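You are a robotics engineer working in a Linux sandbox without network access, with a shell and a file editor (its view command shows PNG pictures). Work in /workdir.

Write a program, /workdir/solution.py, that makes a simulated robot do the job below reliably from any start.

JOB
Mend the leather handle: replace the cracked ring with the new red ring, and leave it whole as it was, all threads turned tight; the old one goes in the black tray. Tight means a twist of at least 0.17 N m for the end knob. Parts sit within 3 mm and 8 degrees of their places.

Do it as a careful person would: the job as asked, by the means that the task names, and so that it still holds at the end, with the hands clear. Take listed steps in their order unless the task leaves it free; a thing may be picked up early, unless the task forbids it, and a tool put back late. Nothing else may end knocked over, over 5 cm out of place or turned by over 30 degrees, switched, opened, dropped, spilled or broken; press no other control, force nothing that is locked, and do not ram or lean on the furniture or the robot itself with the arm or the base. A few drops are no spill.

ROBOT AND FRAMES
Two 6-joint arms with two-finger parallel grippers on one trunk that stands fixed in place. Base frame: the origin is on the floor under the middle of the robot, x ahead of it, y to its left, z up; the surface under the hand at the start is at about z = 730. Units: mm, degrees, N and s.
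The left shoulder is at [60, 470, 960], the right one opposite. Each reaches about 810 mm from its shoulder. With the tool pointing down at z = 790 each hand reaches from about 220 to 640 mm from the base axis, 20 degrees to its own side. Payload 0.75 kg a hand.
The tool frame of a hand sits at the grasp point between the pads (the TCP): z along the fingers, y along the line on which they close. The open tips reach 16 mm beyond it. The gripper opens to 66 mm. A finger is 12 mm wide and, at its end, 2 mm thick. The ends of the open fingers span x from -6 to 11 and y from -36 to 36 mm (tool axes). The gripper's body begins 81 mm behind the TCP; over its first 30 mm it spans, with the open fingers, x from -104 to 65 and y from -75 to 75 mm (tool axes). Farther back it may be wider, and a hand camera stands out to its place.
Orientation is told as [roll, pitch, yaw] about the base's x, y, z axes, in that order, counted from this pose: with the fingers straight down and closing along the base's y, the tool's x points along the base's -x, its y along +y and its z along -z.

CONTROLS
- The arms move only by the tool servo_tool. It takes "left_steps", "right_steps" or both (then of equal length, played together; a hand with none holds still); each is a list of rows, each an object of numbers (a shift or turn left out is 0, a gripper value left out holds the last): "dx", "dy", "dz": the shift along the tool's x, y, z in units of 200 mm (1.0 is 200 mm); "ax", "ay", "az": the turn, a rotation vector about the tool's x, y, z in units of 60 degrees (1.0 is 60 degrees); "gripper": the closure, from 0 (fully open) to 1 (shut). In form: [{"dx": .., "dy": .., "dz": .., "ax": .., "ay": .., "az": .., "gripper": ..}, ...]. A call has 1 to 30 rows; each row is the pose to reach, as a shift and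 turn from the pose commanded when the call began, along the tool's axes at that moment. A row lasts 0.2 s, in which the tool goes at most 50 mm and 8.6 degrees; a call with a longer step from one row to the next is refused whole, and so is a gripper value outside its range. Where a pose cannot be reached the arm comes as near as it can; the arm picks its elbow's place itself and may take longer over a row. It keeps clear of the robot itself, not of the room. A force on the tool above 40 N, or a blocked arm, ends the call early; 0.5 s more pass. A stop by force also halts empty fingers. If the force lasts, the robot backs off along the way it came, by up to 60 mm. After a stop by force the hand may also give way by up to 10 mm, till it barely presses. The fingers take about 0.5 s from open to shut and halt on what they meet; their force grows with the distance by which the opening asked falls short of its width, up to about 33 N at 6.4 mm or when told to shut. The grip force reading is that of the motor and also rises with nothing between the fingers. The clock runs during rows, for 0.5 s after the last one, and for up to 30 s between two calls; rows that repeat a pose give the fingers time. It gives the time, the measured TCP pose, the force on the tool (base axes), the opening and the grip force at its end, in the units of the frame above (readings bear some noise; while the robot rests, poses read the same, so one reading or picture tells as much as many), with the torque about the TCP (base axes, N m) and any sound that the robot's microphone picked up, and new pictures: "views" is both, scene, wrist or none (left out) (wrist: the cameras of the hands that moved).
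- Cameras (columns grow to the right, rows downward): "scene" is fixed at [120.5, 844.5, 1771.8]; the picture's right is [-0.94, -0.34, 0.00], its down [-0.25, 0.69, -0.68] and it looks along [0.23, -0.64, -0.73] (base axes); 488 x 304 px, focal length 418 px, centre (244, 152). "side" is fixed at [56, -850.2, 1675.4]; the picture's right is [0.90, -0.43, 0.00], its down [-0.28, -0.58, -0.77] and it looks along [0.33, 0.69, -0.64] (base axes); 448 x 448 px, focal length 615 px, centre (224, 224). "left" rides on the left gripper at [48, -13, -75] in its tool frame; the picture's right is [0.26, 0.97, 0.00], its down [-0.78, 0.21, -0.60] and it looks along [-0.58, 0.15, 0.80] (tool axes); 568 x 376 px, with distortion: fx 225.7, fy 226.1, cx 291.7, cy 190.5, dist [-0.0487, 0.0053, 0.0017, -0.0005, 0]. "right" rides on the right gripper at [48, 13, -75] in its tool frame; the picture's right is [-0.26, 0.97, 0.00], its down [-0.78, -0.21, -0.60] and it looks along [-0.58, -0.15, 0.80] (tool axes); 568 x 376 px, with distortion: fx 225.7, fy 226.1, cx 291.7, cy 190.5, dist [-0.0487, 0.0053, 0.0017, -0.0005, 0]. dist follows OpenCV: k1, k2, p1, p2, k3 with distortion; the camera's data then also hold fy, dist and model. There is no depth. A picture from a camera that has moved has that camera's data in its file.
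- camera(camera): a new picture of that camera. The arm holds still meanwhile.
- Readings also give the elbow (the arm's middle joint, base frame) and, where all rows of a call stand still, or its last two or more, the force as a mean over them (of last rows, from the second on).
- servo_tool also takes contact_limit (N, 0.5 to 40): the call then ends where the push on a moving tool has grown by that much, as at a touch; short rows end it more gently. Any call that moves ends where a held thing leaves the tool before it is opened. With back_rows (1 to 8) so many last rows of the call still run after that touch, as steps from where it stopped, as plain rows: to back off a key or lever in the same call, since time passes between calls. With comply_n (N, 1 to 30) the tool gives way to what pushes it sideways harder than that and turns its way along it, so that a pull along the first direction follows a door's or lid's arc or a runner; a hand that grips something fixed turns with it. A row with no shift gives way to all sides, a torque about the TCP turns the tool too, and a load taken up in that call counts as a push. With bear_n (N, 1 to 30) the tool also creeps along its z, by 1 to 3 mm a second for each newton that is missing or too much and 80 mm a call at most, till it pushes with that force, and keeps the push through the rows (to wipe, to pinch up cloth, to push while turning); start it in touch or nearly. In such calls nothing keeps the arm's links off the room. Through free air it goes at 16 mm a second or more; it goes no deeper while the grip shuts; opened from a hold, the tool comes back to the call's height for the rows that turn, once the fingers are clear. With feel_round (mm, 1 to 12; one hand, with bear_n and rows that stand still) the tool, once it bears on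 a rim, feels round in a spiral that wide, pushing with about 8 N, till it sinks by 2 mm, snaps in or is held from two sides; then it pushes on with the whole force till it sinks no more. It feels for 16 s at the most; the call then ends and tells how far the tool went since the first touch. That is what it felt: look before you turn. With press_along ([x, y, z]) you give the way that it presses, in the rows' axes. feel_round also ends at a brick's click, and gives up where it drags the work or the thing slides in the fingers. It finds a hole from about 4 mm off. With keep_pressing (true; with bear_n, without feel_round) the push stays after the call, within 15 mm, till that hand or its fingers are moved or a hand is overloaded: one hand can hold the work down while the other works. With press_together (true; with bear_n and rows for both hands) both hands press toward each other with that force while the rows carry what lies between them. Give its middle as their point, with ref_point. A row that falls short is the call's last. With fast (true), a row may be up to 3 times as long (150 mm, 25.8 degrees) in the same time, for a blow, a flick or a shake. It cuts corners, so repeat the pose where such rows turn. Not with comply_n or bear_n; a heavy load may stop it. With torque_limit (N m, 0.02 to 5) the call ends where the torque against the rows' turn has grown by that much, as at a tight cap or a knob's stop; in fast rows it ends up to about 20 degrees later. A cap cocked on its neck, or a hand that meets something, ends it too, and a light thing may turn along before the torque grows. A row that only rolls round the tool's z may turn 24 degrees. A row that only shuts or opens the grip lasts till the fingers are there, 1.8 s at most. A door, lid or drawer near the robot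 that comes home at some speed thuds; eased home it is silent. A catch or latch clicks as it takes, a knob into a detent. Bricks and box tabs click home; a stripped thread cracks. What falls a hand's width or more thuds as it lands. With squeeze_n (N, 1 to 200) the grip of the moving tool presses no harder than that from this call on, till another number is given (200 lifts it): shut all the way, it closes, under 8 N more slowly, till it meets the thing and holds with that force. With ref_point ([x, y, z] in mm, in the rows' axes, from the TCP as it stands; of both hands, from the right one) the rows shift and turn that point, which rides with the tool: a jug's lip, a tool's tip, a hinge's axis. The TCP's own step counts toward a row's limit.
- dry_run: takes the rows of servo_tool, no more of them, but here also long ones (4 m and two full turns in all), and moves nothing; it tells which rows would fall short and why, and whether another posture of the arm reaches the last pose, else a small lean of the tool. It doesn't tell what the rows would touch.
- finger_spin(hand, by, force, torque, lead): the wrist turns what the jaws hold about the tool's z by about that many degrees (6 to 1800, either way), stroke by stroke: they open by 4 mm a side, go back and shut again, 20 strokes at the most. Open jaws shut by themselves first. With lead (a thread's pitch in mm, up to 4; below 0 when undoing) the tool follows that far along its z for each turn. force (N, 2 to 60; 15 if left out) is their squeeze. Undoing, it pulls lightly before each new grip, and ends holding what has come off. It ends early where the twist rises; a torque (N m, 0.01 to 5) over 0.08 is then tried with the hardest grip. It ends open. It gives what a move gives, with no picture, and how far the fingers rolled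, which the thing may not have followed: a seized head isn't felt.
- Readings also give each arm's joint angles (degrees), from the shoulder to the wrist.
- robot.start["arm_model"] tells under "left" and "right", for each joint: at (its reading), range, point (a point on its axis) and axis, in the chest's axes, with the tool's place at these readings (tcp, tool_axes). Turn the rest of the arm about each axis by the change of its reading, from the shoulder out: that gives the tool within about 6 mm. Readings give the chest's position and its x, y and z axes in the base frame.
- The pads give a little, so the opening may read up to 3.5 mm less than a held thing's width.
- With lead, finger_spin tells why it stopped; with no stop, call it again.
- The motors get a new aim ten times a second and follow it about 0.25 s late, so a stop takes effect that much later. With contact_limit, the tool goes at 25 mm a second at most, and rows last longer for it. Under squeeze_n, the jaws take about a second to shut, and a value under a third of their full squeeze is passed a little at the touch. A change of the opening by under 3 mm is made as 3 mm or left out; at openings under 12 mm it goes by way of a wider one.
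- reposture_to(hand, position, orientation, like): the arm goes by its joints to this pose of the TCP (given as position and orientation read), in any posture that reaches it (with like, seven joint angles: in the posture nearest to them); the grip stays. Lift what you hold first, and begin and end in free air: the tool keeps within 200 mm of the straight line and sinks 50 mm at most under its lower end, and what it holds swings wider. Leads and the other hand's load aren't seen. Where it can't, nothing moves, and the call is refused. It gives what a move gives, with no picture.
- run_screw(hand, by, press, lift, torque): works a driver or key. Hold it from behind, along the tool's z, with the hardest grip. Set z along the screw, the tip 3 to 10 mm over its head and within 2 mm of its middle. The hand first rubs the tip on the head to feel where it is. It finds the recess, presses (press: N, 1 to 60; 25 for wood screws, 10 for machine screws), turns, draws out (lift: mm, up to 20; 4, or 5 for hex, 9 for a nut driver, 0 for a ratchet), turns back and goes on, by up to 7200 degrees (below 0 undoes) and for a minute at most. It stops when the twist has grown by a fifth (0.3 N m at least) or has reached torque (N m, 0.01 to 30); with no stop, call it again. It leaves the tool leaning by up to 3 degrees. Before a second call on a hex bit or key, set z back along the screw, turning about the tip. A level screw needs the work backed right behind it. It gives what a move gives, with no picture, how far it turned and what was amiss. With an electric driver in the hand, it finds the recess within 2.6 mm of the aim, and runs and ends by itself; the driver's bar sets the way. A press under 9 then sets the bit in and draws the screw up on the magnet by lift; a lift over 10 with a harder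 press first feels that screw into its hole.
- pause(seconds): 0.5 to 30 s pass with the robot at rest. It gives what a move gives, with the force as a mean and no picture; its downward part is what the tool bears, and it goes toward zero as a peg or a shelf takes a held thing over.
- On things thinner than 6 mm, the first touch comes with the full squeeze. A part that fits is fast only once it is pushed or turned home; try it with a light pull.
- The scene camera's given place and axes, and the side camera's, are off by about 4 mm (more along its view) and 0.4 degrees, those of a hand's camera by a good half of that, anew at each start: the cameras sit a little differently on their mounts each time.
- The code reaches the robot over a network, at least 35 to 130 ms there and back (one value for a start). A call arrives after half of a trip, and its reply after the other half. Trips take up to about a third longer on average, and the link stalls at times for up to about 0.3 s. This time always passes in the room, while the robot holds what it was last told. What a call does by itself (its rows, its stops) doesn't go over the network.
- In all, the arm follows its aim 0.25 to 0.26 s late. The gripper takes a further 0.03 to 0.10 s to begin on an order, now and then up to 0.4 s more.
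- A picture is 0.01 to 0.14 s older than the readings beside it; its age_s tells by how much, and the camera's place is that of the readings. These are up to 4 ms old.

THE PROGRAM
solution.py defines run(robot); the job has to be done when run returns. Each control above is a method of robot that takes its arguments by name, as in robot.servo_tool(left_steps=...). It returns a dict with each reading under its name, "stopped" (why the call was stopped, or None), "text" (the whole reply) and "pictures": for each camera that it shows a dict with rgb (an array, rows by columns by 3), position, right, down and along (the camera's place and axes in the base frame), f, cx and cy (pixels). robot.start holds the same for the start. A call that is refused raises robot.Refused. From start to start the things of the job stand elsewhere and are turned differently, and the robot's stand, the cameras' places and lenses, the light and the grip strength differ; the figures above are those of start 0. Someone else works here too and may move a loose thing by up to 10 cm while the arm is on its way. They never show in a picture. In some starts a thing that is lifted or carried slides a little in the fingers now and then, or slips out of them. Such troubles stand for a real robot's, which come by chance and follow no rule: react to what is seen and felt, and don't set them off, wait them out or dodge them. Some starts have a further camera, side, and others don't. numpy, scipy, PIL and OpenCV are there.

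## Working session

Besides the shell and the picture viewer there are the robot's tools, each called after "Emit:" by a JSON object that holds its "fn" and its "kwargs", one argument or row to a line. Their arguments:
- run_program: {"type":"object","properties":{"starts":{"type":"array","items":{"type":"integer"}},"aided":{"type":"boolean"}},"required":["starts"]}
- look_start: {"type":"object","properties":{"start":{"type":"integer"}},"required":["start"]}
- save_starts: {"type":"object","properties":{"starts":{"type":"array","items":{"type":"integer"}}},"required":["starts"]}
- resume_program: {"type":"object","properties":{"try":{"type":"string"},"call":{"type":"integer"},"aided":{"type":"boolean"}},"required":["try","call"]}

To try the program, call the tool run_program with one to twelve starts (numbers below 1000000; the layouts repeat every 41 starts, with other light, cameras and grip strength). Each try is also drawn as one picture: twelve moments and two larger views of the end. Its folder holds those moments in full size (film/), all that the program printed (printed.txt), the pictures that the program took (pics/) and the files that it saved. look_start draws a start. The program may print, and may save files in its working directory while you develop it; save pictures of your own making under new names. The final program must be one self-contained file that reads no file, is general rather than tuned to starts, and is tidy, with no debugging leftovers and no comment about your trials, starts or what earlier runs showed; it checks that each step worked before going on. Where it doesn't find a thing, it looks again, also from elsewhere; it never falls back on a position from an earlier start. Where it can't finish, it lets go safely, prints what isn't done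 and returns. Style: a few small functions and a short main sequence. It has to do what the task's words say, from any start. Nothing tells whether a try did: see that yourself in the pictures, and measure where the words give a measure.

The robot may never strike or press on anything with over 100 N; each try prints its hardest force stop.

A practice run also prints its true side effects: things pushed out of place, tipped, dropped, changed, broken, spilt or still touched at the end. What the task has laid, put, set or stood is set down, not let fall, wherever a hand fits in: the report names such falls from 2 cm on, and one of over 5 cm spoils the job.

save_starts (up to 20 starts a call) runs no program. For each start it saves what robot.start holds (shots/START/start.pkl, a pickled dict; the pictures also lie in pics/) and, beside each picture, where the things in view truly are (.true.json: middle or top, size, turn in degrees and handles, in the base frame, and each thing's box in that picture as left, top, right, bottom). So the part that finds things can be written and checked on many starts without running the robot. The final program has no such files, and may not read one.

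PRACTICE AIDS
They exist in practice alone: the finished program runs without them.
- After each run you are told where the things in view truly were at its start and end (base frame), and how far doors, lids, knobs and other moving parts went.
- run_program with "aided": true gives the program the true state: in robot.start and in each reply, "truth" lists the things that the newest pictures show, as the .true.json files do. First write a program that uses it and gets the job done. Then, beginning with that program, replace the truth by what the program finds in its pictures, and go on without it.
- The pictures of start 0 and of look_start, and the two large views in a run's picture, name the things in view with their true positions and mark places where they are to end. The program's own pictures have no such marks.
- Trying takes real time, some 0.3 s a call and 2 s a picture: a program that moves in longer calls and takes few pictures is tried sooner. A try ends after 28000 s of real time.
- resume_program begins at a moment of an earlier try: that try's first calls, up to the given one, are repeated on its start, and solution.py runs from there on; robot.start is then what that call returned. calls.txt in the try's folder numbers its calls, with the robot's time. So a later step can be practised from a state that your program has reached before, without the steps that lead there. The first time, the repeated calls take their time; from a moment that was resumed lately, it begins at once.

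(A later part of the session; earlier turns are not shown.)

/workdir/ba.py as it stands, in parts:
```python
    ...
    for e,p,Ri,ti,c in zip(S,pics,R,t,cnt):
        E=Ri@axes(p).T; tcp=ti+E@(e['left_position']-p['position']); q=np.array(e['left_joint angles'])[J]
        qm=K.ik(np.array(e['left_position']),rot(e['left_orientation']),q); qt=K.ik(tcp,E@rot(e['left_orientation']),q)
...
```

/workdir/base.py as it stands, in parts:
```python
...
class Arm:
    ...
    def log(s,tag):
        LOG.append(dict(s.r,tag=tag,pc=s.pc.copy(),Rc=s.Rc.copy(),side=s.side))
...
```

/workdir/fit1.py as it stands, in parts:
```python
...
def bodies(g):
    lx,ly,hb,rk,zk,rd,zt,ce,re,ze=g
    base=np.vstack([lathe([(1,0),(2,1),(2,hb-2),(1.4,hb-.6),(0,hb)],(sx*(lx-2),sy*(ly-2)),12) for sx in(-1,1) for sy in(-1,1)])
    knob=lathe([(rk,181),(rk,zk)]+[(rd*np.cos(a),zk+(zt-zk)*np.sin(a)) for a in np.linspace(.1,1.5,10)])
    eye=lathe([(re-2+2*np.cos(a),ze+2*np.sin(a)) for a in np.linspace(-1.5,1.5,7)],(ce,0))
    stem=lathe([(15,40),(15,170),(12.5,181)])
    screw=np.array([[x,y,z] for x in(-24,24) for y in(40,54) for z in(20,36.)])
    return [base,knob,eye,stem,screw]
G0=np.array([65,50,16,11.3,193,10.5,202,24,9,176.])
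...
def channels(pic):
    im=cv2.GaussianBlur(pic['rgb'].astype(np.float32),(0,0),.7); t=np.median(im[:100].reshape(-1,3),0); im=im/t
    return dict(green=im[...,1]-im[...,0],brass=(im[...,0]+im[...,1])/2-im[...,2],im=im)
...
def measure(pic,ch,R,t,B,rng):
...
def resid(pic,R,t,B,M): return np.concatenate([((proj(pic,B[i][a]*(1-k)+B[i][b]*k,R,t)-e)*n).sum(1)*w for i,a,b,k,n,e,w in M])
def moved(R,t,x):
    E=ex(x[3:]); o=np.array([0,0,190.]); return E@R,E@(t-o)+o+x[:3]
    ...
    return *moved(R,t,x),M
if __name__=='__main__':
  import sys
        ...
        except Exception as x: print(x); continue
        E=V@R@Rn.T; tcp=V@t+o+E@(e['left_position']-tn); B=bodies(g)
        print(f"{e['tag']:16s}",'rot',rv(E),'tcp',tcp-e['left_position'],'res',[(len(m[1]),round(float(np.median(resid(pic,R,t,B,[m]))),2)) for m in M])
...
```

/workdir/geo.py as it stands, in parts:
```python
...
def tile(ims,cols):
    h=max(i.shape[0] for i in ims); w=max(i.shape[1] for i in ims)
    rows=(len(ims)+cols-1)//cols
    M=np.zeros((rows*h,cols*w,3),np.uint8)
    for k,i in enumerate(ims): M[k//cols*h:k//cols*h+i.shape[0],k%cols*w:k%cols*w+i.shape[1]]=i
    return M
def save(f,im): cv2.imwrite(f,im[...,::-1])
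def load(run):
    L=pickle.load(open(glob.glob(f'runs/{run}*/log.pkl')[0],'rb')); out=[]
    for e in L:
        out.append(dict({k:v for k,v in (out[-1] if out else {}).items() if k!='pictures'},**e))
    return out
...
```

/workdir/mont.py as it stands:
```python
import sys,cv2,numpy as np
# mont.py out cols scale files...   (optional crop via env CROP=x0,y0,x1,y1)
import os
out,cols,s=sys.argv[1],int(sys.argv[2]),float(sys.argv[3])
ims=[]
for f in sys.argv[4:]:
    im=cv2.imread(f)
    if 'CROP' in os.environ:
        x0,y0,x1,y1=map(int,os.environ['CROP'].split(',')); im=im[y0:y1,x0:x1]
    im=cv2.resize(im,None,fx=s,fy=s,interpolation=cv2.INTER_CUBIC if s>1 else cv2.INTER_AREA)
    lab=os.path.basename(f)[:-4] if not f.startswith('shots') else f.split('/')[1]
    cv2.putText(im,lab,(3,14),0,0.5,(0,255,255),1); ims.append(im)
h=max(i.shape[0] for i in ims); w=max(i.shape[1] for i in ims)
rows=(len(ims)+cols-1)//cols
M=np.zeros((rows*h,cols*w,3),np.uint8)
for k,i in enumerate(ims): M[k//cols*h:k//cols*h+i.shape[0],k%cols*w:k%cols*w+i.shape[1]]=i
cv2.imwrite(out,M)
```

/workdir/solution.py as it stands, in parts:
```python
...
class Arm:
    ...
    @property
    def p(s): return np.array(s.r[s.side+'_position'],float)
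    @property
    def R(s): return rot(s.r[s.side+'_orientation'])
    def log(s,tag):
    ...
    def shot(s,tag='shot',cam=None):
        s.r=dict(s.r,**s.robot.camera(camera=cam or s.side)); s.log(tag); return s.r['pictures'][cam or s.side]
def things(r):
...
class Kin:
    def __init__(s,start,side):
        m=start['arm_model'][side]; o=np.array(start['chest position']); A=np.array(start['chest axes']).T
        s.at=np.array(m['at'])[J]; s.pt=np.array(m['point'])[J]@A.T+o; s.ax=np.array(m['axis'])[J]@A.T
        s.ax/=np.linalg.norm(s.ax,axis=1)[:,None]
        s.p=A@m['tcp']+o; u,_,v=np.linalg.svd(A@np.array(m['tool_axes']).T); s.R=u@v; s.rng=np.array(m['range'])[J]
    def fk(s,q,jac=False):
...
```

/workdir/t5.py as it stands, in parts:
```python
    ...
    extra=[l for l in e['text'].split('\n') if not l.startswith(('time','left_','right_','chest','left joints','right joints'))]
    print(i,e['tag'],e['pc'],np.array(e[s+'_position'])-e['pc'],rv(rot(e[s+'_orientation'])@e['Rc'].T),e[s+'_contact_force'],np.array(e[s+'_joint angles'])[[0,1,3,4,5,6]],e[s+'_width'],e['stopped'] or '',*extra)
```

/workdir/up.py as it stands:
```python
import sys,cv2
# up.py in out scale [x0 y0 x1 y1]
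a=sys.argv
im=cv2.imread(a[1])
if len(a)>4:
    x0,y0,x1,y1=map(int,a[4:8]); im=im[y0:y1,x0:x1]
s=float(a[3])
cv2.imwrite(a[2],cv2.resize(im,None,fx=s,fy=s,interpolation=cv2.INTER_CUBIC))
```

```bash
cd /workdir; cat > t7.py <<'E'
from fit1 import *
np.set_printoptions(precision=2)
D=[d for r in('006_start13','006_start20','005','004') for d in pickle.load(open(f'v/{r}.pkl','rb')) if len(d['M'])==3 and len(d['M'][0][1])>45 and len(d['M'][1][1])>8 and not d['e']['tag'].startswith(('j','yaw120'))]
g=pickle.load(open('v/g.pkl','rb')) if glob.glob('v/g.pkl') else G0.copy()
print(len(D))
for outer in range(4):
  for d in D: d['M']=measure(d['pic'],channels(d['pic']),d['R'],d['t'],bodies(g),2)
  for it in range(3):
    pr=np.array([1e3,1e3,.1,.1,.1,.1,1e3,.1,.1,1]); A=np.diag(pr); b=pr*(g-G0); st=[]; B=bodies(g); Bs=[bodies(g+np.eye(10)[k]*1e-3) for k in range(10)]; rr=[]
    for d in D:
        f=lambda x,B: resid(d['pic'],*moved(d['R'],d['t'],x),B,d['M'])
        r=f(np.zeros(6),B); W=1/(1+(r/.4)**2); rr+=list(r)
        Jx=np.stack([(f(np.eye(6)[k]*1e-3,B)-r)/1e-3 for k in range(6)],1); Jg=np.stack([(f(np.zeros(6),Bk)-r)/1e-3 for Bk in Bs],1)
        Vi=np.linalg.inv(Jx.T*W@Jx+np.eye(6)*.01); C=Jg.T*W@Jx; gx=Jx.T@(W*r)
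        A+=Jg.T*W@Jg-C@Vi@C.T; b+=Jg.T@(W*r)-C@Vi@gx; st.append((Vi,C,gx))
    dg=-np.linalg.solve(A,b); g=g+dg
    for d,(Vi,C,gx) in zip(D,st): d['R'],d['t']=moved(d['R'],d['t'],-Vi@(gx+C.T@dg))
  print(g,np.median(np.abs(rr)))
print(np.sqrt(np.diag(np.linalg.inv(A)))*.3)
pickle.dump(g,open('v/g.pkl','wb'))
E
python3 fit1.py 004 005 >/dev/null; python3 t7.py; python3 up.py runs/003_start0/pics/023_left.png v/b.png 7 235 85 335 180;  python3 up.py runs/003_start0/pics/018_left.png v/c.png 7 240 85 340 180; python3 mont.py v/a.png 2 1 v/b.png v/c.png
```

```text
30
[ 65.01  49.98  15.65  11.67 191.56  10.82 202.    23.89   8.67 175.4 ] 0.12921919704163726
[ 65.01  49.98  15.58  11.78 191.15  10.86 202.    23.91   8.64 175.3 ] 0.12371034947880438
[ 65.01  49.98  15.57  11.81 191.02  10.88 202.    23.91   8.64 175.27] 0.12481225889932082
[ 65.01  49.98  15.57  11.82 190.97  10.89 202.    23.92   8.64 175.25] 0.12493202900003111
[0.01 0.01 0.08 0.03 0.11 0.04 0.01 0.03 0.02 0.06]
```

View /workdir/v/a.png

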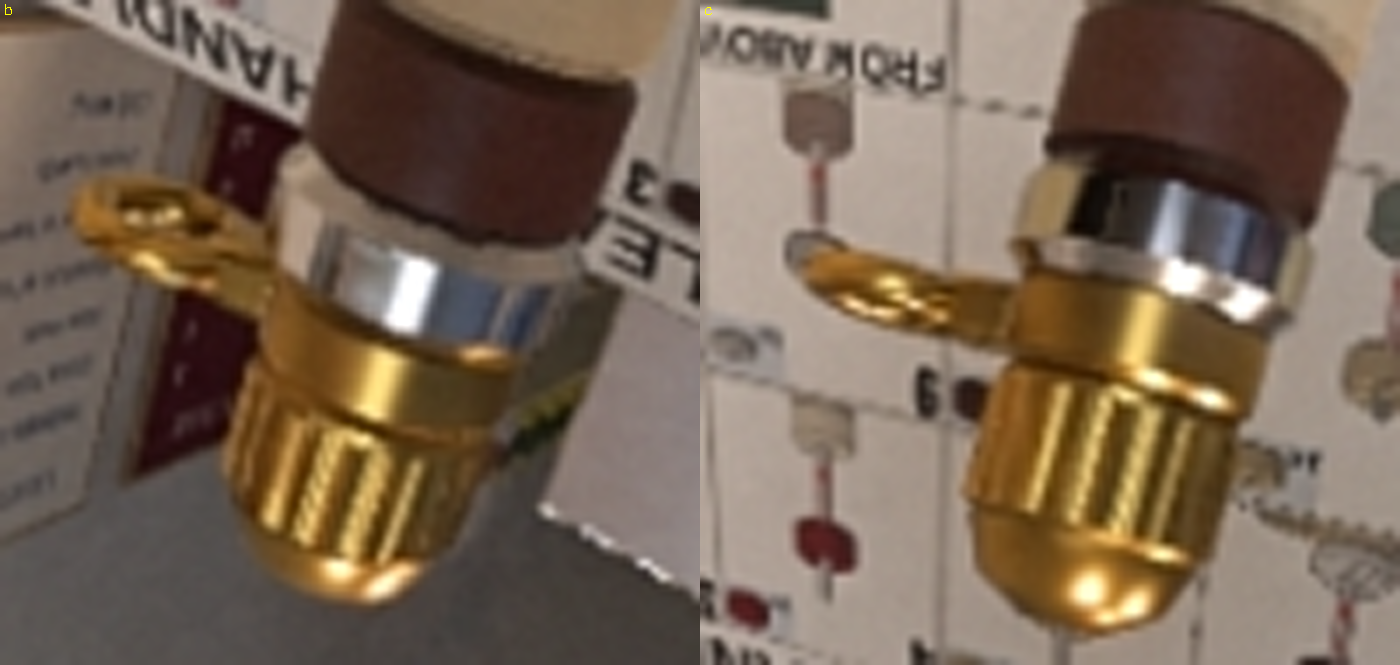

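```bash
cd /workdir; cat > core.py <<'E'
import cv2
import numpy as np
from scipy.ndimage import gaussian_filter1d
from scipy.optimize import least_squares
from scipy.spatial.transform import Rotation

UP = np.array([0.0, 0.0, 1.0])
JOINTS = [0, 1, 3, 4, 5, 6]
FRICTION = np.array([0.38, 0.66, 0.43, 0.10, 0.08, 0.28])
SINKING = np.array([1, 1, 1, 1, -1, 1])
SLACK = np.array([0.35, 0.45, 0.45, 0.6, 0.6, 0.6])


def turn(degrees):
    return Rotation.from_rotvec(np.radians(degrees)).as_matrix()


def angles(matrix):
    return np.degrees(Rotation.from_matrix(matrix).as_rotvec())


def frame(place=(0, 0, 0), axes=np.eye(3)):
    pose = np.eye(4)
    pose[:3, :3], pose[:3, 3] = axes, place
    return pose


def apply(pose, points):
    return np.asarray(points) @ pose[:3, :3].T + pose[:3, 3]


def attitude(roll, pitch, yaw):
    return Rotation.from_euler("xyz", [roll, pitch, yaw], degrees=True).as_matrix() @ np.diag([-1.0, 1, -1])


def square(axes):
    left, _, right = np.linalg.svd(np.transpose(axes))
    return left @ right


def between(a, b, share):
    return frame(a[:3, 3] + share * (b - a)[:3, 3], turn(share * angles(b[:3, :3] @ a[:3, :3].T)) @ a[:3, :3])


class Arm:
    def __init__(self, robot, side):
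        self.robot, self.side = robot, side
        model = robot.start["arm_model"][side]
        chest = frame(robot.start["chest position"], square(robot.start["chest axes"]))
        self.home = self.joints = np.array(model["at"])[JOINTS]
        self.limits = np.array(model["range"])[JOINTS]
        self.points = apply(chest, model["point"])[JOINTS]
        self.axes = (model["axis"] @ chest[:3, :3].T)[JOINTS]
        self.axes /= np.linalg.norm(self.axes, axis=1)[:, None]
        self.tool = chest @ frame(model["tcp"], square(model["tool_axes"]))
        self.offset, self.bias, self.way = np.zeros(6), np.zeros(6), np.zeros(6)
        self.read(robot.start)
        self.aim = self.forward(self.joints)
        shot = robot.start["pictures"][side]
        self.mount = np.linalg.inv(self.aim) @ frame(shot["position"], square([shot[k] for k in ("right", "down", "along")]))

    def forward(self, joints):
        pose = np.eye(4)
        for point, spin in zip(self.points, turn(self.axes * (joints - self.home)[:, None])):
            pose = pose @ frame(point - spin @ point, spin)
        return pose @ self.tool

    def inverse(self, goal, joints):
        def miss(q):
            pose = self.forward(q)
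            return np.r_[(pose - goal)[:3, 3], 3 * angles(pose[:3, :3] @ goal[:3, :3].T)]
        for _ in range(40):
            error = miss(joints)
            if np.abs(error).max() < 0.005:
                return joints
            slope = np.array([miss(joints + 0.01 * e) - error for e in np.eye(6)]).T / 0.01
            step = np.linalg.solve(slope.T @ slope + 1e-3 * np.eye(6), slope.T @ error)
            joints = joints - step * min(1, 15 / np.abs(step).max())
        raise RuntimeError(f"out of reach {goal[:3, 3]}")

    def read(self, reply):
        self.reply = reply
        self.width = reply[self.side + "_width"]
        pose = frame(reply[self.side + "_position"], attitude(*reply[self.side + "_orientation"]))
        self.joints = self.inverse(pose, np.array(reply[self.side + "_joint angles"])[JOINTS])

    @property
    def pose(self):
        return self.forward(self.joints + self.offset)

    def send(self, aims, width=None, **options):
        for first in range(0, len(aims), 30):
            rows, back = [], np.linalg.inv(self.aim)
            for aim in aims[first:first + 30]:
                step = back @ aim
                row = dict(zip(("dx", "dy", "dz", "ax", "ay", "az"), np.round([*step[:3, 3] / 200, *angles(step[:3, :3]) / 60], 7).tolist()))
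                rows.append(row if width is None else dict(row, gripper=1 - width / 66))
            self.read(self.robot.servo_tool(**{self.side + "_steps": rows}, **options))
            self.aim = aim
            if self.reply["stopped"]:
                self.aim = self.forward(self.joints)
                return

    def play(self, path, **options):
        """path: true joint angles"""
        before, aims = self.joints, []
        last = before + self.offset
        for q in path:
            self.way = np.clip(self.way * 0.5 + (q - last) / 0.06, -1, 1) if aims else np.clip((q - last) / 0.06, -1, 1)
            command, last = q - self.offset - self.bias + FRICTION * self.way, q
            aims.append(self.forward(command))
        self.send(aims, **options)
        if not self.reply["stopped"]:
            lag = self.joints - command
            moved = (np.abs(self.way) > 0.99) & ((self.joints - before) * self.way > 0.1)
            self.bias = np.where(moved | (np.abs(self.way) > 0.99), lag + FRICTION * self.way, np.clip(self.bias, lag - FRICTION, lag + FRICTION))

    def line(self, goal, pace=25.0):
        start, q, path = self.pose, self.joints + self.offset, []
        count = 1.6 * max(np.linalg.norm((goal - start)[:3, 3]) / pace, np.linalg.norm(angles(goal[:3, :3] @ start[:3, :3].T)) / 6.5)
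        for share in np.linspace(0, np.pi, int(count) + 3)[1:]:
            q = self.inverse(between(start, goal, (1 - np.cos(share)) / 2), q)
            path.append(q)
        return path

    def move(self, goal, pace=25.0, **options):
        self.play(self.line(goal, pace), **options)

    def settle(self, goal, pace=25.0, tol=0.4):
        path = self.line(goal, pace)
        target = path[-1]
        self.play([q - SINKING * SLACK * 1.5 * k for q, k in zip(path, np.linspace(0, 1, len(path) + 1)[1:])])
        self.play([target - SINKING * SLACK * k for k in (0.8, 0.3)])
        for _ in range(4):
            self.play([target])
            if np.linalg.norm((self.pose - goal)[:3, 3]) < tol:
                break

    def grip(self, width, **options):
        self.send([self.aim] * 2, width, **options)

    def look(self):
        return View(self, self.robot.camera(camera=self.side)["pictures"][self.side])


def lathe(profile, centre=(0, 0), count=40):
    a = np.arange(count) * 2 * np.pi / count
    return np.vstack([np.c_[centre[0] + r * np.cos(a), centre[1] + r * np.sin(a), np.full(count, z)] for r, z in profile])


def finger(side, width, near, far, bulge=0.0):
    return np.array([[x, side * (width / 2 + y), 16 - d] for d in (near, far)
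                     for x in (-0.7 - 0.346 * d, 9.1 + 0.205 * d) for y in (0.092 * d, 2.1 + 0.414 * d + bulge)])


BASE = np.vstack([lathe([(1, 0), (2, 1), (2, 13.6), (1.4, 15), (0, 15.6)], (63 * i, 48 * j), 12) for i in (-1, 1) for j in (-1, 1)])
KNOB = lathe([(11.8, 1), (11.8, 11)] + [(10.9 * np.cos(a), 11 + 11 * np.sin(a)) for a in np.linspace(0.1, 1.5, 8)])
EYE = lathe([(6.64 + 2 * np.cos(a), 3.3 + 2 * np.sin(a)) for a in np.linspace(-1.5, 1.5, 7)], (23.9, 0))
STEM = lathe([(15, 40), (15, 170), (12.5, 181)])
SCREW = np.array([[x, y, z] for x in (-24, 24) for y in (40, 54) for z in (20, 36.0)])


class View:
    def __init__(self, arm, shot):
        self.arm, self.joints, self.width = arm, arm.joints, arm.width
        self.lens = np.array([[shot["f"], 0, shot["cx"]], [0, shot["fy"], shot["cy"]], [0, 0, 1]])
        self.rgb = cv2.undistort(np.float32(shot["rgb"]), self.lens, np.array(shot["dist"]))
        colour = cv2.GaussianBlur(self.rgb, (0, 0), 0.6)
        self.colour = colour / np.median(colour[:100].reshape(-1, 3), 0)

    def camera(self, offset=None):
        return self.arm.forward(self.joints + (self.arm.offset if offset is None else offset)) @ self.arm.mount

    def project(self, points):
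        rays = points @ self.lens.T
        return rays[..., :2] / np.maximum(rays[..., 2:], 1)

    def fingers(self, tips=True):
        shapes = [finger(s, self.width, 35, 70, 12) for s in (-1, 1)] + [finger(s, self.width, 0, 40) for s in (-1, 1) if tips]
        return [apply(np.linalg.inv(self.arm.mount), s) for s in shapes]

    def mask(self, shapes, grow=2):
        mask = np.zeros(self.colour.shape[:2], np.uint8)
        for shape in shapes:
            cv2.fillConvexPoly(mask, cv2.convexHull(np.int32(np.round(self.project(shape)))), 1)
        return cv2.dilate(mask, np.ones((2 * grow + 1,) * 2)) > 0

    def edges(self, shape, tint, covers, reach):
        pixels = self.project(shape)
        a = cv2.convexHull(np.float32(pixels), returnPoints=False)[:, 0]
        b = np.roll(a, -1)
        sides = pixels[b] - pixels[a]
        run = np.r_[0, np.cumsum(np.linalg.norm(sides, axis=1))]
        share, side = np.modf(np.interp(np.arange(0, run[-1] - 1, 2.0), run, np.arange(len(run))))
        side, share = side.astype(int), share[:, None]
        a, b, along = a[side], b[side], sides[side] / np.diff(run)[side, None]
        spots, normal = pixels[a] * (1 - share) + pixels[b] * share, np.c_[along[:, 1], -along[:, 0]]
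        free = np.pad(~self.mask(covers)[4:-4, 4:-4], 4)
        seen = free[tuple(np.clip(np.int32(spots[:, ::-1]), 0, np.subtract(free.shape, 1)).T)]
        steps = np.arange(-reach - 2, reach + 2.01, 0.5)
        grid = spots[:, None] + normal[:, None] * steps[:, None]
        profile = sum(cv2.remap(self.colour, np.float32(grid + k * along[:, None]), None, cv2.INTER_LINEAR, borderMode=cv2.BORDER_REPLICATE) for k in (-1, 0, 1)) / 3
        fall = -gaussian_filter1d(profile, 1.5, axis=1, order=1)
        fall = np.linalg.norm(fall, axis=2) if tint is None else fall @ tint
        best = np.argmax(fall[:, 3:-3], 1) + 3
        low, peak, high = (fall[np.arange(len(best)), best + k] for k in (-1, 0, 1))
        shift = steps[best] + 0.5 * np.clip(0.5 * (low - high) / np.minimum(low - 2 * peak + high, -1e-9), -1, 1)
        weight = seen * np.clip(peak / max(np.percentile(peak[seen], 70) if seen.any() else 1, 1e-6), 0, 1)
        found = spots + normal * shift[:, None]
        self.drawn.append((spots[seen], found[seen]))  # DEV
        return lambda moved: ((self.project(moved[a] * (1 - share) + moved[b] * share) - found) * normal).sum(1) * weight

    def blob(self, tint, level, shape, covers, span=60):
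        image = np.clip(self.colour @ tint / (self.colour.mean(2) + 0.05) / level, 0, 1) * 2 - 1
        image[self.mask(self.fingers())] = 0
        stencil = np.float32(self.mask([shape], 0) & ~self.mask(covers, 0))
        score = cv2.GaussianBlur(cv2.matchTemplate(np.pad(np.float32(image), span), stencil, cv2.TM_CCORR), (0, 0), 2)
        return np.subtract(cv2.minMaxLoc(score)[3], span)


GREEN, BRASS, DARK = np.array([-1.0, 1, 0]), np.array([0.5, 0.5, -1]), -np.ones(3)


def fit(scene, x, spread, reaches):
    start = np.array(x, float)
    for reach in reaches:
        items = scene(x)
        for item in items: item[0].drawn = []  # DEV
        gaps = [view.edges(shape, tint if reach > 2.5 else None, covers, reach) for view, shape, tint, covers in items]
        def misfit(x):
            return np.concatenate([gap(item[1]) for gap, item in zip(gaps, scene(x))] + [0.3 * (x - start) / spread])
        x = least_squares(misfit, x, loss="cauchy", f_scale=reach / 4, x_scale=spread, max_nfev=8).x
    return x


def calibrate_mount(view):
    arm, mount = view.arm, view.arm.mount
    def scene(x):
        arm.mount = frame(x) @ mount
        shapes = view.fingers()
        return [(view, tip, DARK, shapes[:2]) for tip in shapes[2:]]
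    x = fit(scene, np.zeros(3), np.full(3, 3.0), (14, 10, 6, 4, 3, 2))
    scene(x)
    print("mount", x)


def handle_items(view, pose):
    base, knob, eye, stem, screw = (apply(pose, s) for s in (BASE, KNOB + 180 * UP, EYE + 172 * UP, STEM, SCREW))
    hand = view.fingers()
    return [(view, base, GREEN, hand + [knob, eye, stem, screw]), (view, knob, BRASS, hand + [eye, stem]), (view, eye, BRASS, hand + [knob, stem])]


def find_handle(view, guess):
    """pose of the vice in the camera's frame"""
    seen = np.linalg.inv(view.camera()) @ guess
    def placed(x):
        return seen @ frame(x[:3] + 190 * UP, turn(x[3:])) @ frame(-190 * UP)
    base, knob, _ = handle_items(view, seen)
    marks, spread = np.outer([10, 190], UP), np.array([8, 8, 8, 3, 3, 3.0])
    goal = view.project(apply(seen, marks)) + [view.blob(GREEN, 0.2, base[1], base[3]), view.blob(BRASS, 0.5, np.vstack([knob[1], apply(seen, lathe([(11, 173)]))]), [])]
    x = least_squares(lambda x: np.r_[(view.project(apply(placed(x), marks)) - goal).ravel(), x / spread], np.zeros(6)).x
    return placed(fit(lambda x: handle_items(view, placed(x)), x, spread, (8, 6, 4, 3, 2, 1.5)))


def calibrate_arm(arm, sights, vice):
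    def placed(x):
        return vice @ frame(x[6:9], turn(x[9] * UP))
    def misfit(x):
        out = [x / np.array([1.5] * 6 + [30, 30, 2, 10])]
        for view, seen in sights:
            error = frame(-190 * UP) @ np.linalg.inv(placed(x)) @ view.camera(x[:6]) @ seen @ frame(190 * UP)
            out += [error[:3, 3] / 0.4, angles(error[:3, :3]) / 0.2]
        return np.concatenate(out)
    s = least_squares(misfit, np.zeros(10))
    print("offsets", s.x, "\n", s.fun[10:].reshape(-1, 6) * [.4, .4, .4, .2, .2, .2])
    arm.offset = s.x[:6]
    return placed(s.x)


def hand(place, yaw, lean=0.0, tip=(4.2, 0, 16)):
    axes = attitude(0, -lean, yaw)
    return frame(place - axes @ tip, axes)
E
cat > dev.py <<'E'


# ---- development wrapper ----
import pickle, sys, traceback
np.set_printoptions(precision=2, suppress=True, linewidth=200)
LOG = []
class Spy:
    def __init__(s, robot): s.r = robot; s.start = robot.start; s.Refused = robot.Refused; LOG.append(dict(robot.start, call='start', where=''))
    def __getattr__(s, name):
        def call(**kw):
            r = getattr(s.r, name)(**kw)
            f = sys._getframe(1); w = []; st = {}
            while f and f.f_code.co_name != 'run':
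                w.append(f.f_code.co_name); a = f.f_locals.get('self')
                if isinstance(a, Arm): st = dict(side=a.side, offset=np.copy(a.offset), mount=a.mount.copy(), bias=a.bias.copy())
                if f.f_code.co_name == 'play' and 'path' in f.f_locals: st['goal'] = f.f_locals['path'][-1]; keep = st['goal']
                f = f.f_back
            if 'keep' in locals(): st['goal'] = keep
            LOG.append(dict(r, call=name, args=kw, where='<'.join(w), **st)); return r
        return call
def things(r): return {x['name']: x for x in r['truth'] if 'centre' in x}
def say(*a): print(f'[{len(LOG) - 1}]', *a)
def run(robot):
    try: main(Spy(robot))
    except Exception: traceback.print_exc(file=sys.stdout)
    finally: pickle.dump(LOG, open('log.pkl', 'wb'))
E
cat > e5.py <<'E'
def extra(r): return [l for l in r['text'].split('\n') if not l.startswith(('time','left_','right_','chest','left joints','right joints'))]
def begin(robot):
    T=things(robot.start); k=np.array(T['end knob']['centre'])
    L=Arm(robot,'left'); R=Arm(robot,'right')
    R.move(hand([300,-300,1030],0))
    vice=frame([k[0],k[1],730],turn(T['handle vice']['yaw']*UP))
    az=np.degrees(np.arctan2(k[1]-470,k[0]-60)); out=turn(az*UP)[:,0]
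    sights=[]
    for i,(o,yaw,lean) in enumerate([(-30*out+50*UP,0,0),(25*UP,0,5),(25*UP-10*out,50,0),(25*UP-10*out,-50,0),(-45*out-30*UP,0,0)]):
        L.settle(hand(k+o,az+yaw,lean)); v=L.look()
        if i==0: calibrate_mount(v)
        sights.append((v,find_handle(v,vice)))
        vice=calibrate_arm(L,sights,frame([*vice[:2,3],730],vice[:3,:3])); k=apply(vice,191*UP)
    L.move(hand(k-45*out+30*UP,az))
    return L,R,vice,az,out
def main(robot):
    L,R,vice,az,out=begin(robot); b=vice[:3,3]
    azr=np.degrees(np.arctan2(b[1]+470,b[0]-60)); outr=turn(azr*UP)[:,0]
    R.move(hand(b-110*outr+200*UP,azr,45))
    L.grip(40); L.settle(hand(b+210*UP,az,tip=(1.5,0,16))); v=L.look(); say('check',apply(v.camera()@find_handle(v,vice),190*UP)-b)
    L.settle(hand(b+183*UP,az,tip=(1.5,0,16))); L.look(); R.look()
    L.grip(0); say(L.width,L.reply['left_finger_force'],L.pose[:3,3]-b); L.look()
    for i in range(8):
        r=robot.finger_spin(hand='left',by=-720,force=30,lead=-1.25); L.read(r); say(extra(r),L.width,L.pose[:3,3]-b,r['time'],L.joints)
        R.look(); say(things(LOG[-1]).get('end knob'),things(LOG[-1]).get('strap lug'))
        if L.width<25: break
    L.aim=L.forward(L.joints)
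    L.look(); L.move(frame(40*UP)@L.pose,8); L.look(); R.look()
E
cat core.py e5.py dev.py > solution.py
```

```text
(no output)
```

Emit:
{"fn": "run_program", "kwargs": {
  "starts": [13],
  "aided": true
}}

```text
start 13: the program ran to its end; ended at 320 s after 68 calls; force stops 0; side effects: none; picture: runs/007_start13/film.png
truly, at the start (base frame, mm): handle vice middle [360.0, 105.0, 825.0], turned -90.0 degrees; brown ring middle [359.0, 105.0, 801.0], turned -90.0 degrees; cream ring middle [359.0, 105.0, 815.0], turned -90.0 degrees; red ring middle [347.0, 381.0, 741.0], turned -90.0 degrees; cream ring middle [359.0, 105.0, 843.0], turned -90.0 degrees; green ring middle [359.0, 105.0, 857.0], turned -90.0 degrees; cream ring middle [359.0, 105.0, 871.0], turned -90.0 degrees; brown ring middle [359.0, 105.0, 885.0], turned -90.0 degrees; ferrule middle [359.0, 105.0, 897.0], turned -90.0 degrees; strap lug middle [359.0, 94.0, 906.0], turned -90.0 degrees; end knob middle [359.0, 105.0, 921.0], turned -90.0 degrees; cracked ring middle [359.0, 105.0, 829.0], turned -90.0 degrees; black tray top [360.0, -165.0, 734.0], turned -90.0 degrees; black tray middle [360.0, -165.0, 737.0], turned -90.0 degrees; spares tray middle [347.0, 381.0, 737.0], turned -90.0 degrees
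truly, at the end (base frame, mm): handle vice middle [353.0, 114.0, 825.0], turned -99.0 degrees; brown ring middle [352.0, 114.0, 801.0], turned -99.0 degrees; cream ring middle [352.0, 114.0, 815.0], turned -99.0 degrees; red ring middle [347.0, 386.0, 741.0], turned -93.0 degrees; cream ring middle [352.0, 114.0, 843.0], turned -99.0 degrees; green ring middle [352.0, 114.0, 857.0], turned -99.0 degrees; cream ring middle [352.0, 114.0, 870.0], turned -99.0 degrees; brown ring middle [352.0, 114.0, 884.0], turned -99.0 degrees; ferrule middle [352.0, 114.0, 896.0], turned -99.0 degrees; strap lug middle [347.0, 123.0, 905.0], turned 117.0 degrees; end knob middle [296.0, 291.0, 741.0], turned 121.0 degrees; cracked ring middle [352.0, 114.0, 829.0], turned -99.0 degrees; black tray top [360.0, -165.0, 734.0], turned -90.0 degrees; black tray middle [360.0, -165.0, 737.0], turned -90.0 degrees; leaflet middle [661.0, 156.0, 863.0], turned -96.0 degrees; spares tray middle [347.0, 390.0, 737.0], turned -96.0 degrees
-0.23 -1.15 -0.89 -0.56 -0.23] 
 [[-0.13 -0.07  0.29  0.01  0.01  0.01]
 [ 0.13  0.07 -0.31 -0.   -0.05 -0.01]]
offsets [-0.01 -0.04  0.53 -0.96  1.65 -0.34  1.61  0.59 -0.91 -0.16] 
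 [[-0.41 -0.17  0.25 -0.07 -0.05  0.08]
 [-0.21  0.07 -0.38 -0.07 -0.11  0.07]
 [ 0.63  0.09  0.09  0.18  0.09 -0.14]]
offsets [ 0.01 -0.12  0.63 -1.01  1.51 -0.04  0.07  0.49 -0.95  0.29] 
 [[-0.42 -0.43  0.49  0.05 -0.12  0.06]
 [-0.16 -0.39 -0.15  0.02 -0.19  0.05]
 [ 0.66 -0.29  0.32  0.29  0.03 -0.16]
 [-0.08  1.12 -0.69 -0.31  0.22  0.05]]
offsets [-0.    0.81 -1.07 -1.    2.41 -0.18  3.3   2.69  0.38 -0.14] 
 [[-0.38 -0.47  0.7  -0.04 -0.02  0.08]
 [ 0.04 -0.22 -0.08 -0.06 -0.09  0.05]
 [ 0.73 -0.21  0.32  0.2   0.12 -0.16]
 [ 0.04  1.17 -0.71 -0.39  0.32  0.07]
 [-0.43 -0.27 -0.22  0.29 -0.3  -0.05]]
[46] check [ -0.24  -0.49 189.93]
[55] 21.2 32.7 [  2.33  -1.92 199.48]
[57] ['fingers rolled: -720.0', 'strokes: 6'] 54.1 [  1.41  -1.04 197.47] 138.0 [50.84 24.14 81.46  0.92 72.17 -2.48]
[58] {'name': 'end knob', 'centre': [359.0, 105.0, 923.0], 'size': [23.0, 22.0, 22.0], 'yaw': -90.0, 'tilt': 0, 'foot_top_z': [912.0, 934.0]} {'name': 'strap lug', 'centre': [359.0, 95.0, 906.0], 'size': [45.0, 23.0, 8.0], 'yaw': -90.0, 'tilt': 0, 'foot_top_z': [902.0, 910.0]}
[59] ['fingers rolled: -720.0', 'strokes: 6'] 66.0 [  4.11  -4.29 199.46] 222.7 [50.99 24.87 79.88  0.55 73.03 -6.21]
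[60] {'name': 'end knob', 'centre': [359.0, 105.0, 925.0], 'size': [23.0, 22.0, 22.0], 'yaw': -94.0, 'tilt': 0, 'foot_top_z': [914.0, 936.0]} {'name': 'strap lug', 'centre': [358.0, 116.0, 905.0], 'size': [45.0, 23.0, 8.0], 'yaw': 95.0, 'tilt': 0, 'foot_top_z': [901.0, 909.0]}
[61] ['fingers rolled: -720.0', 'strokes: 6'] 53.9 [ -0.17   2.76 194.42] 294.8 [50.86 24.27 81.86  0.54 72.72 -1.25]
[62] {'name': 'end knob', 'centre': [359.0, 105.0, 927.0], 'size': [23.0, 22.0, 22.0], 'yaw': -92.0, 'tilt': 0, 'foot_top_z': [916.0, 938.0]} {'name': 'strap lug', 'centre': [353.0, 115.0, 905.0], 'size': [45.0, 23.0, 8.0], 'yaw': 125.0, 'tilt': 0, 'foot_top_z': [901.0, 909.0]}
[63] ['fingers rolled: -150.0', 'strokes: 2', 'stopped: the grip shut on nothing'] 5.3 [  1.13  -0.47 194.46] 317.2 [ 50.94  24.    82.29   0.63  71.2  -31.77]
[64] {'name': 'end knob', 'centre': [296.0, 291.0, 741.0], 'size': [23.0, 22.0, 22.0], 'yaw': 121.0, 'tilt': 90, 'foot_top_z': [727.0, 755.0]} {'name': 'strap lug', 'centre': [352.0, 114.0, 905.0], 'size': [45.0, 23.0, 8.0], 'yaw': 126.0, 'tilt': 0, 'foot_top_z': [901.0, 909.0]}
```

```bash
cd /workdir; head -5 runs/007_start13/printed.txt; cat > tl.py <<'E'
import sys,pickle,glob,numpy as np,cv2
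from core import *
from geo import tile,save
np.set_printoptions(precision=1,suppress=True,linewidth=220)
def load(run): return pickle.load(open(glob.glob(f'runs/{run}*/log.pkl')[0],'rb'))
class Fake:
    def __init__(s,L): s.start=L[0]
def extra(r): return [l for l in r['text'].split('\n') if not l.startswith(('time','left_','right_','chest','left joints','right joints'))]
def show(L,idx,crop=(150,0,430,230),s=2,cols=3,f='v/a.png'):
    ims=[]
    for i in idx:
        for p in L[i]['pictures'].values():
            im=cv2.resize(p['rgb'][crop[1]:crop[3],crop[0]:crop[2]][::-1,::-1],None,fx=s,fy=s,interpolation=cv2.INTER_CUBIC)
            cv2.putText(im,str(i),(3,14),0,.5,(255,255,0)); ims.append(im)
    save(f,tile(ims,cols))
if __name__=='__main__':
    L=load(sys.argv[1]); A={s:Arm(Fake(L),s) for s in('left','right')}
    if sys.argv[2]=='show':
        idx=[i for i,e in enumerate(L) if i and e['pictures']]; print(idx); show(L,eval(sys.argv[3]),*eval(sys.argv[4]) if len(sys.argv)>4 else [])
        sys.exit()
    for i in range(int(sys.argv[2]),min(len(L),int(sys.argv[3])+1)):
        e=L[i]
        if 'left_position' not in e: print(i,e['call']); continue
        s=e.get('side','left'); a=A[s]; a.read(e); a.offset=e.get('offset',a.offset); o=[]
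        if 'goal' in e: o=['err',(a.pose-a.forward(e['goal']))[:3,3],np.array2string(a.joints+a.offset-e['goal'],precision=2)]
        print(i,e['where'].replace('send<','').replace('play<','')[:18],a.pose[:3,3],*o,'F',np.array(e[s+'_contact_force']),e[s+'_ft_torque'][2],'w',a.width,*extra(e))
E
python3 tl.py 007 21 56; python3 tl.py 007 show '[53,54,56,58,60,62,64,67,68]'
```

```text
mount [-3.62  0.87  3.37]
offsets [-0.01 -0.02  0.47 -1.02  1.67 -0.02 -5.45 -6.34 -0.4   0.88] 
 [[-0.   -0.   -0.02  0.01 -0.04  0.  ]]
offsets [-0.   -0.31  0.88 -1.06  1.58 -0.23 -1.15 -0.89 -0.56 -0.23] 
 [[-0.13 -0.07  0.29  0.01  0.01  0.01]
21 settle<begin<main [348.8 118.2 963.1] err [-0.8 -1.1  1.7] [ 0.11 -0.02 -0.3   0.12  0.29  0.02] F [-1.1  1.6 -0.6] 0.08 w 66.0
22 camera
23 settle<begin<main [350.5 119.9 970.2] err [-0.2  1.6  0.2] [-0.05 -0.25  0.35 -0.13 -0.06  0.01] F [-0.8  0.1 -1.6] 0.06 w 66.0
24 settle<begin<main [346.1 113.4 963.2] err [-0.3 -1.1  0.3] [ 0.09 -0.01 -0.04  0.06 -0.13 -0.23] F [0.6 0.  1.1] 0.0 w 66.0
25 settle<begin<main [345.1 114.7 959.8] err [-0.1  1.1 -1.3] [-0.04 -0.17  0.52 -0.09 -0.42  0.15] F [ 0.6 -0.6  0.6] -0.07 w 66.0
26 settle<begin<main [345.8 113.6 960.8] err [ 0.5 -0.  -0.3] [-0.01  0.04  0.   -0.08 -0.11  0.08] F [-2.8  2.3 -0.9] 0.02 w 66.0
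27 settle<begin<main [345.2 113.2 961.3] err [-0.1 -0.4  0.2] [ 0.01  0.02 -0.06  0.07 -0.01 -0.33] F [ 0.7 -0.4 -0.2] 0.04 w 66.0
28 settle<begin<main [345.8 113.6 961.3] err [ 0.5 -0.   0.2] [ 0.02  0.06 -0.13 -0.17  0.07  0.23] F [ 1.4 -2.3  1. ] -0.03 w 66.0
29 camera
30 settle<begin<main [334.9 145.5 916. ] err [1.9 0.6 1.7] [-0.26 -0.   -0.34  0.02  0.31  0.29] F [ 2.2 -2.3  0.1] 0.01 w 66.0
31 settle<begin<main [326.5 140.2 907. ] err [-1.7 -2.  -0.7] [ 0.33  0.01  0.13  0.05 -0.33 -0.25] F [ 0.  -0.8  1. ] -0.01 w 66.0
32 settle<begin<main [327.3 144.1 904.7] err [ 0.3  2.6 -1.4] [-0.39 -0.01  0.31  0.3   0.01 -0.12] F [-1.3  1.8 -0.2] -0.05 w 66.0
33 settle<begin<main [324.  140.3 905.1] err [-3.  -1.2 -1. ] [ 0.53  0.1   0.06 -0.27  0.16  0.54] F [-0.6  1.2 -0.3] -0.05 w 66.0
34 settle<begin<main [330.5 143.6 907.3] err [3.5 2.1 1.3] [-0.59  0.02 -0.29  0.08  0.29 -0.43] F [-1.2 -0.6 -1.8] 0.02 w 66.0
35 settle<begin<main [326.2 138.2 907.1] err [-0.8 -3.3  1. ] [ 0.43  0.05 -0.29 -0.16 -0.15  0.09] F [ 0.9 -1.1 -0.3] -0.01 w 66.0
36 camera
37 move<begin<main [331.2 140.3 965.7] err [ 1.4  2.1 -1.7] [-0.47 -0.03  0.37  0.33 -0.31 -0.14] F [-0.6  0.2 -1.6] -0.05 w 66.0
38 move<main [296.3   5.1 941. ] err [-5.3  3.8 -3.7] [ 0.85  0.56 -0.19 -1.6  -0.06  1.55] F [-0.8 -3.   0.1] -0.04 w 66.0
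39 grip<main [330.8 140.6 966.5] F [ 0.2 -0.3 -0.4] 0.03 w 40.0
40 settle<main [360.5 109.5 965.7] err [-1.6 -0.8  0.3] [ 0.12  0.12 -0.25  0.24  0.43 -0.28] F [-2.   2.4 -1.2] 0.0 w 40.0
41 settle<main [356.6 105.3 957.4] err [-1.  -1.1 -0.8] [ 0.23 -0.04  0.22 -0.12 -0.35  0.04] F [-0.2 -0.4  2.3] -0.03 w 40.0
42 settle<main [357.5 107.  956.1] err [ 1.   1.5 -0.3] [-0.08 -0.    0.06 -0.3   0.08  0.06] F [-3.   3.5 -1. ] -0.02 w 40.0
43 settle<main [356.1 103.6 957.4] err [-0.4 -1.9  1.1] [ 0.18  0.02 -0.24 -0.   -0.05  0.05] F [-0.7  0.5  0.1] 0.01 w 40.0
44 settle<main [358.1 107.7 957.6] err [1.5 2.2 1.2] [-0.36 -0.03 -0.19  0.1   0.45  0.09] F [-0.6 -1.4  0.6] 0.07 w 40.0
45 settle<main [354.6 104.  955.1] err [-1.9 -1.5 -1.3] [ 0.21  0.    0.26  0.21 -0.32 -0.18] F [ 1.7 -0.7  0.9] -0.01 w 40.0
46 camera
47 settle<main [364.  110.2 939.7] err [1.6 0.3 1.3] [-0.31  0.23 -0.64  0.34  0.61 -0.16] F [-0.1 -2.   0.3] 0.06 w 40.0
48 settle<main [355.3 104.6 932. ] err [-2.5 -1.7  0.8] [ 0.59 -0.2   0.16 -0.53 -0.13  0.37] F [ 0.6 -0.2  1.7] -0.02 w 40.0
49 settle<main [358.6 107.6 926.9] err [ 2.   2.1 -2.5] [-0.28  0.29  0.02 -0.19  0.03  0.17] F [-3.   2.9 -0.5] 0.02 w 40.0
50 settle<main [354.3 102.9 928.9] err [-2.2 -2.6 -0.4] [ 0.31  0.1  -0.07  0.23 -0.09 -0.06] F [ 0.7 -1.7 -1.2] 0.0 w 40.0
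51 settle<main [359.7 109.1 931.1] err [3.2 3.6 1.8] [-0.72 -0.42  0.33  0.34 -0.17 -0.23] F [ 1.  -1.8 -0.7] -0.03 w 40.0
52 settle<main [354.  102.8 930.2] err [-2.5 -2.7  0.8] [ 0.43 -0.05 -0.07  0.02 -0.04  0.02] F [-1.6  2.8 -0.9] -0.05 w 40.0
53 camera
54 camera
55 grip<main [357.9 104.7 929.9] F [-1.3  4.1  0.8] -0.03 w 21.2
56 camera
[8, 15, 22, 29, 36, 46, 53, 54, 56, 58, 60, 62, 64, 65, 67, 68]
```

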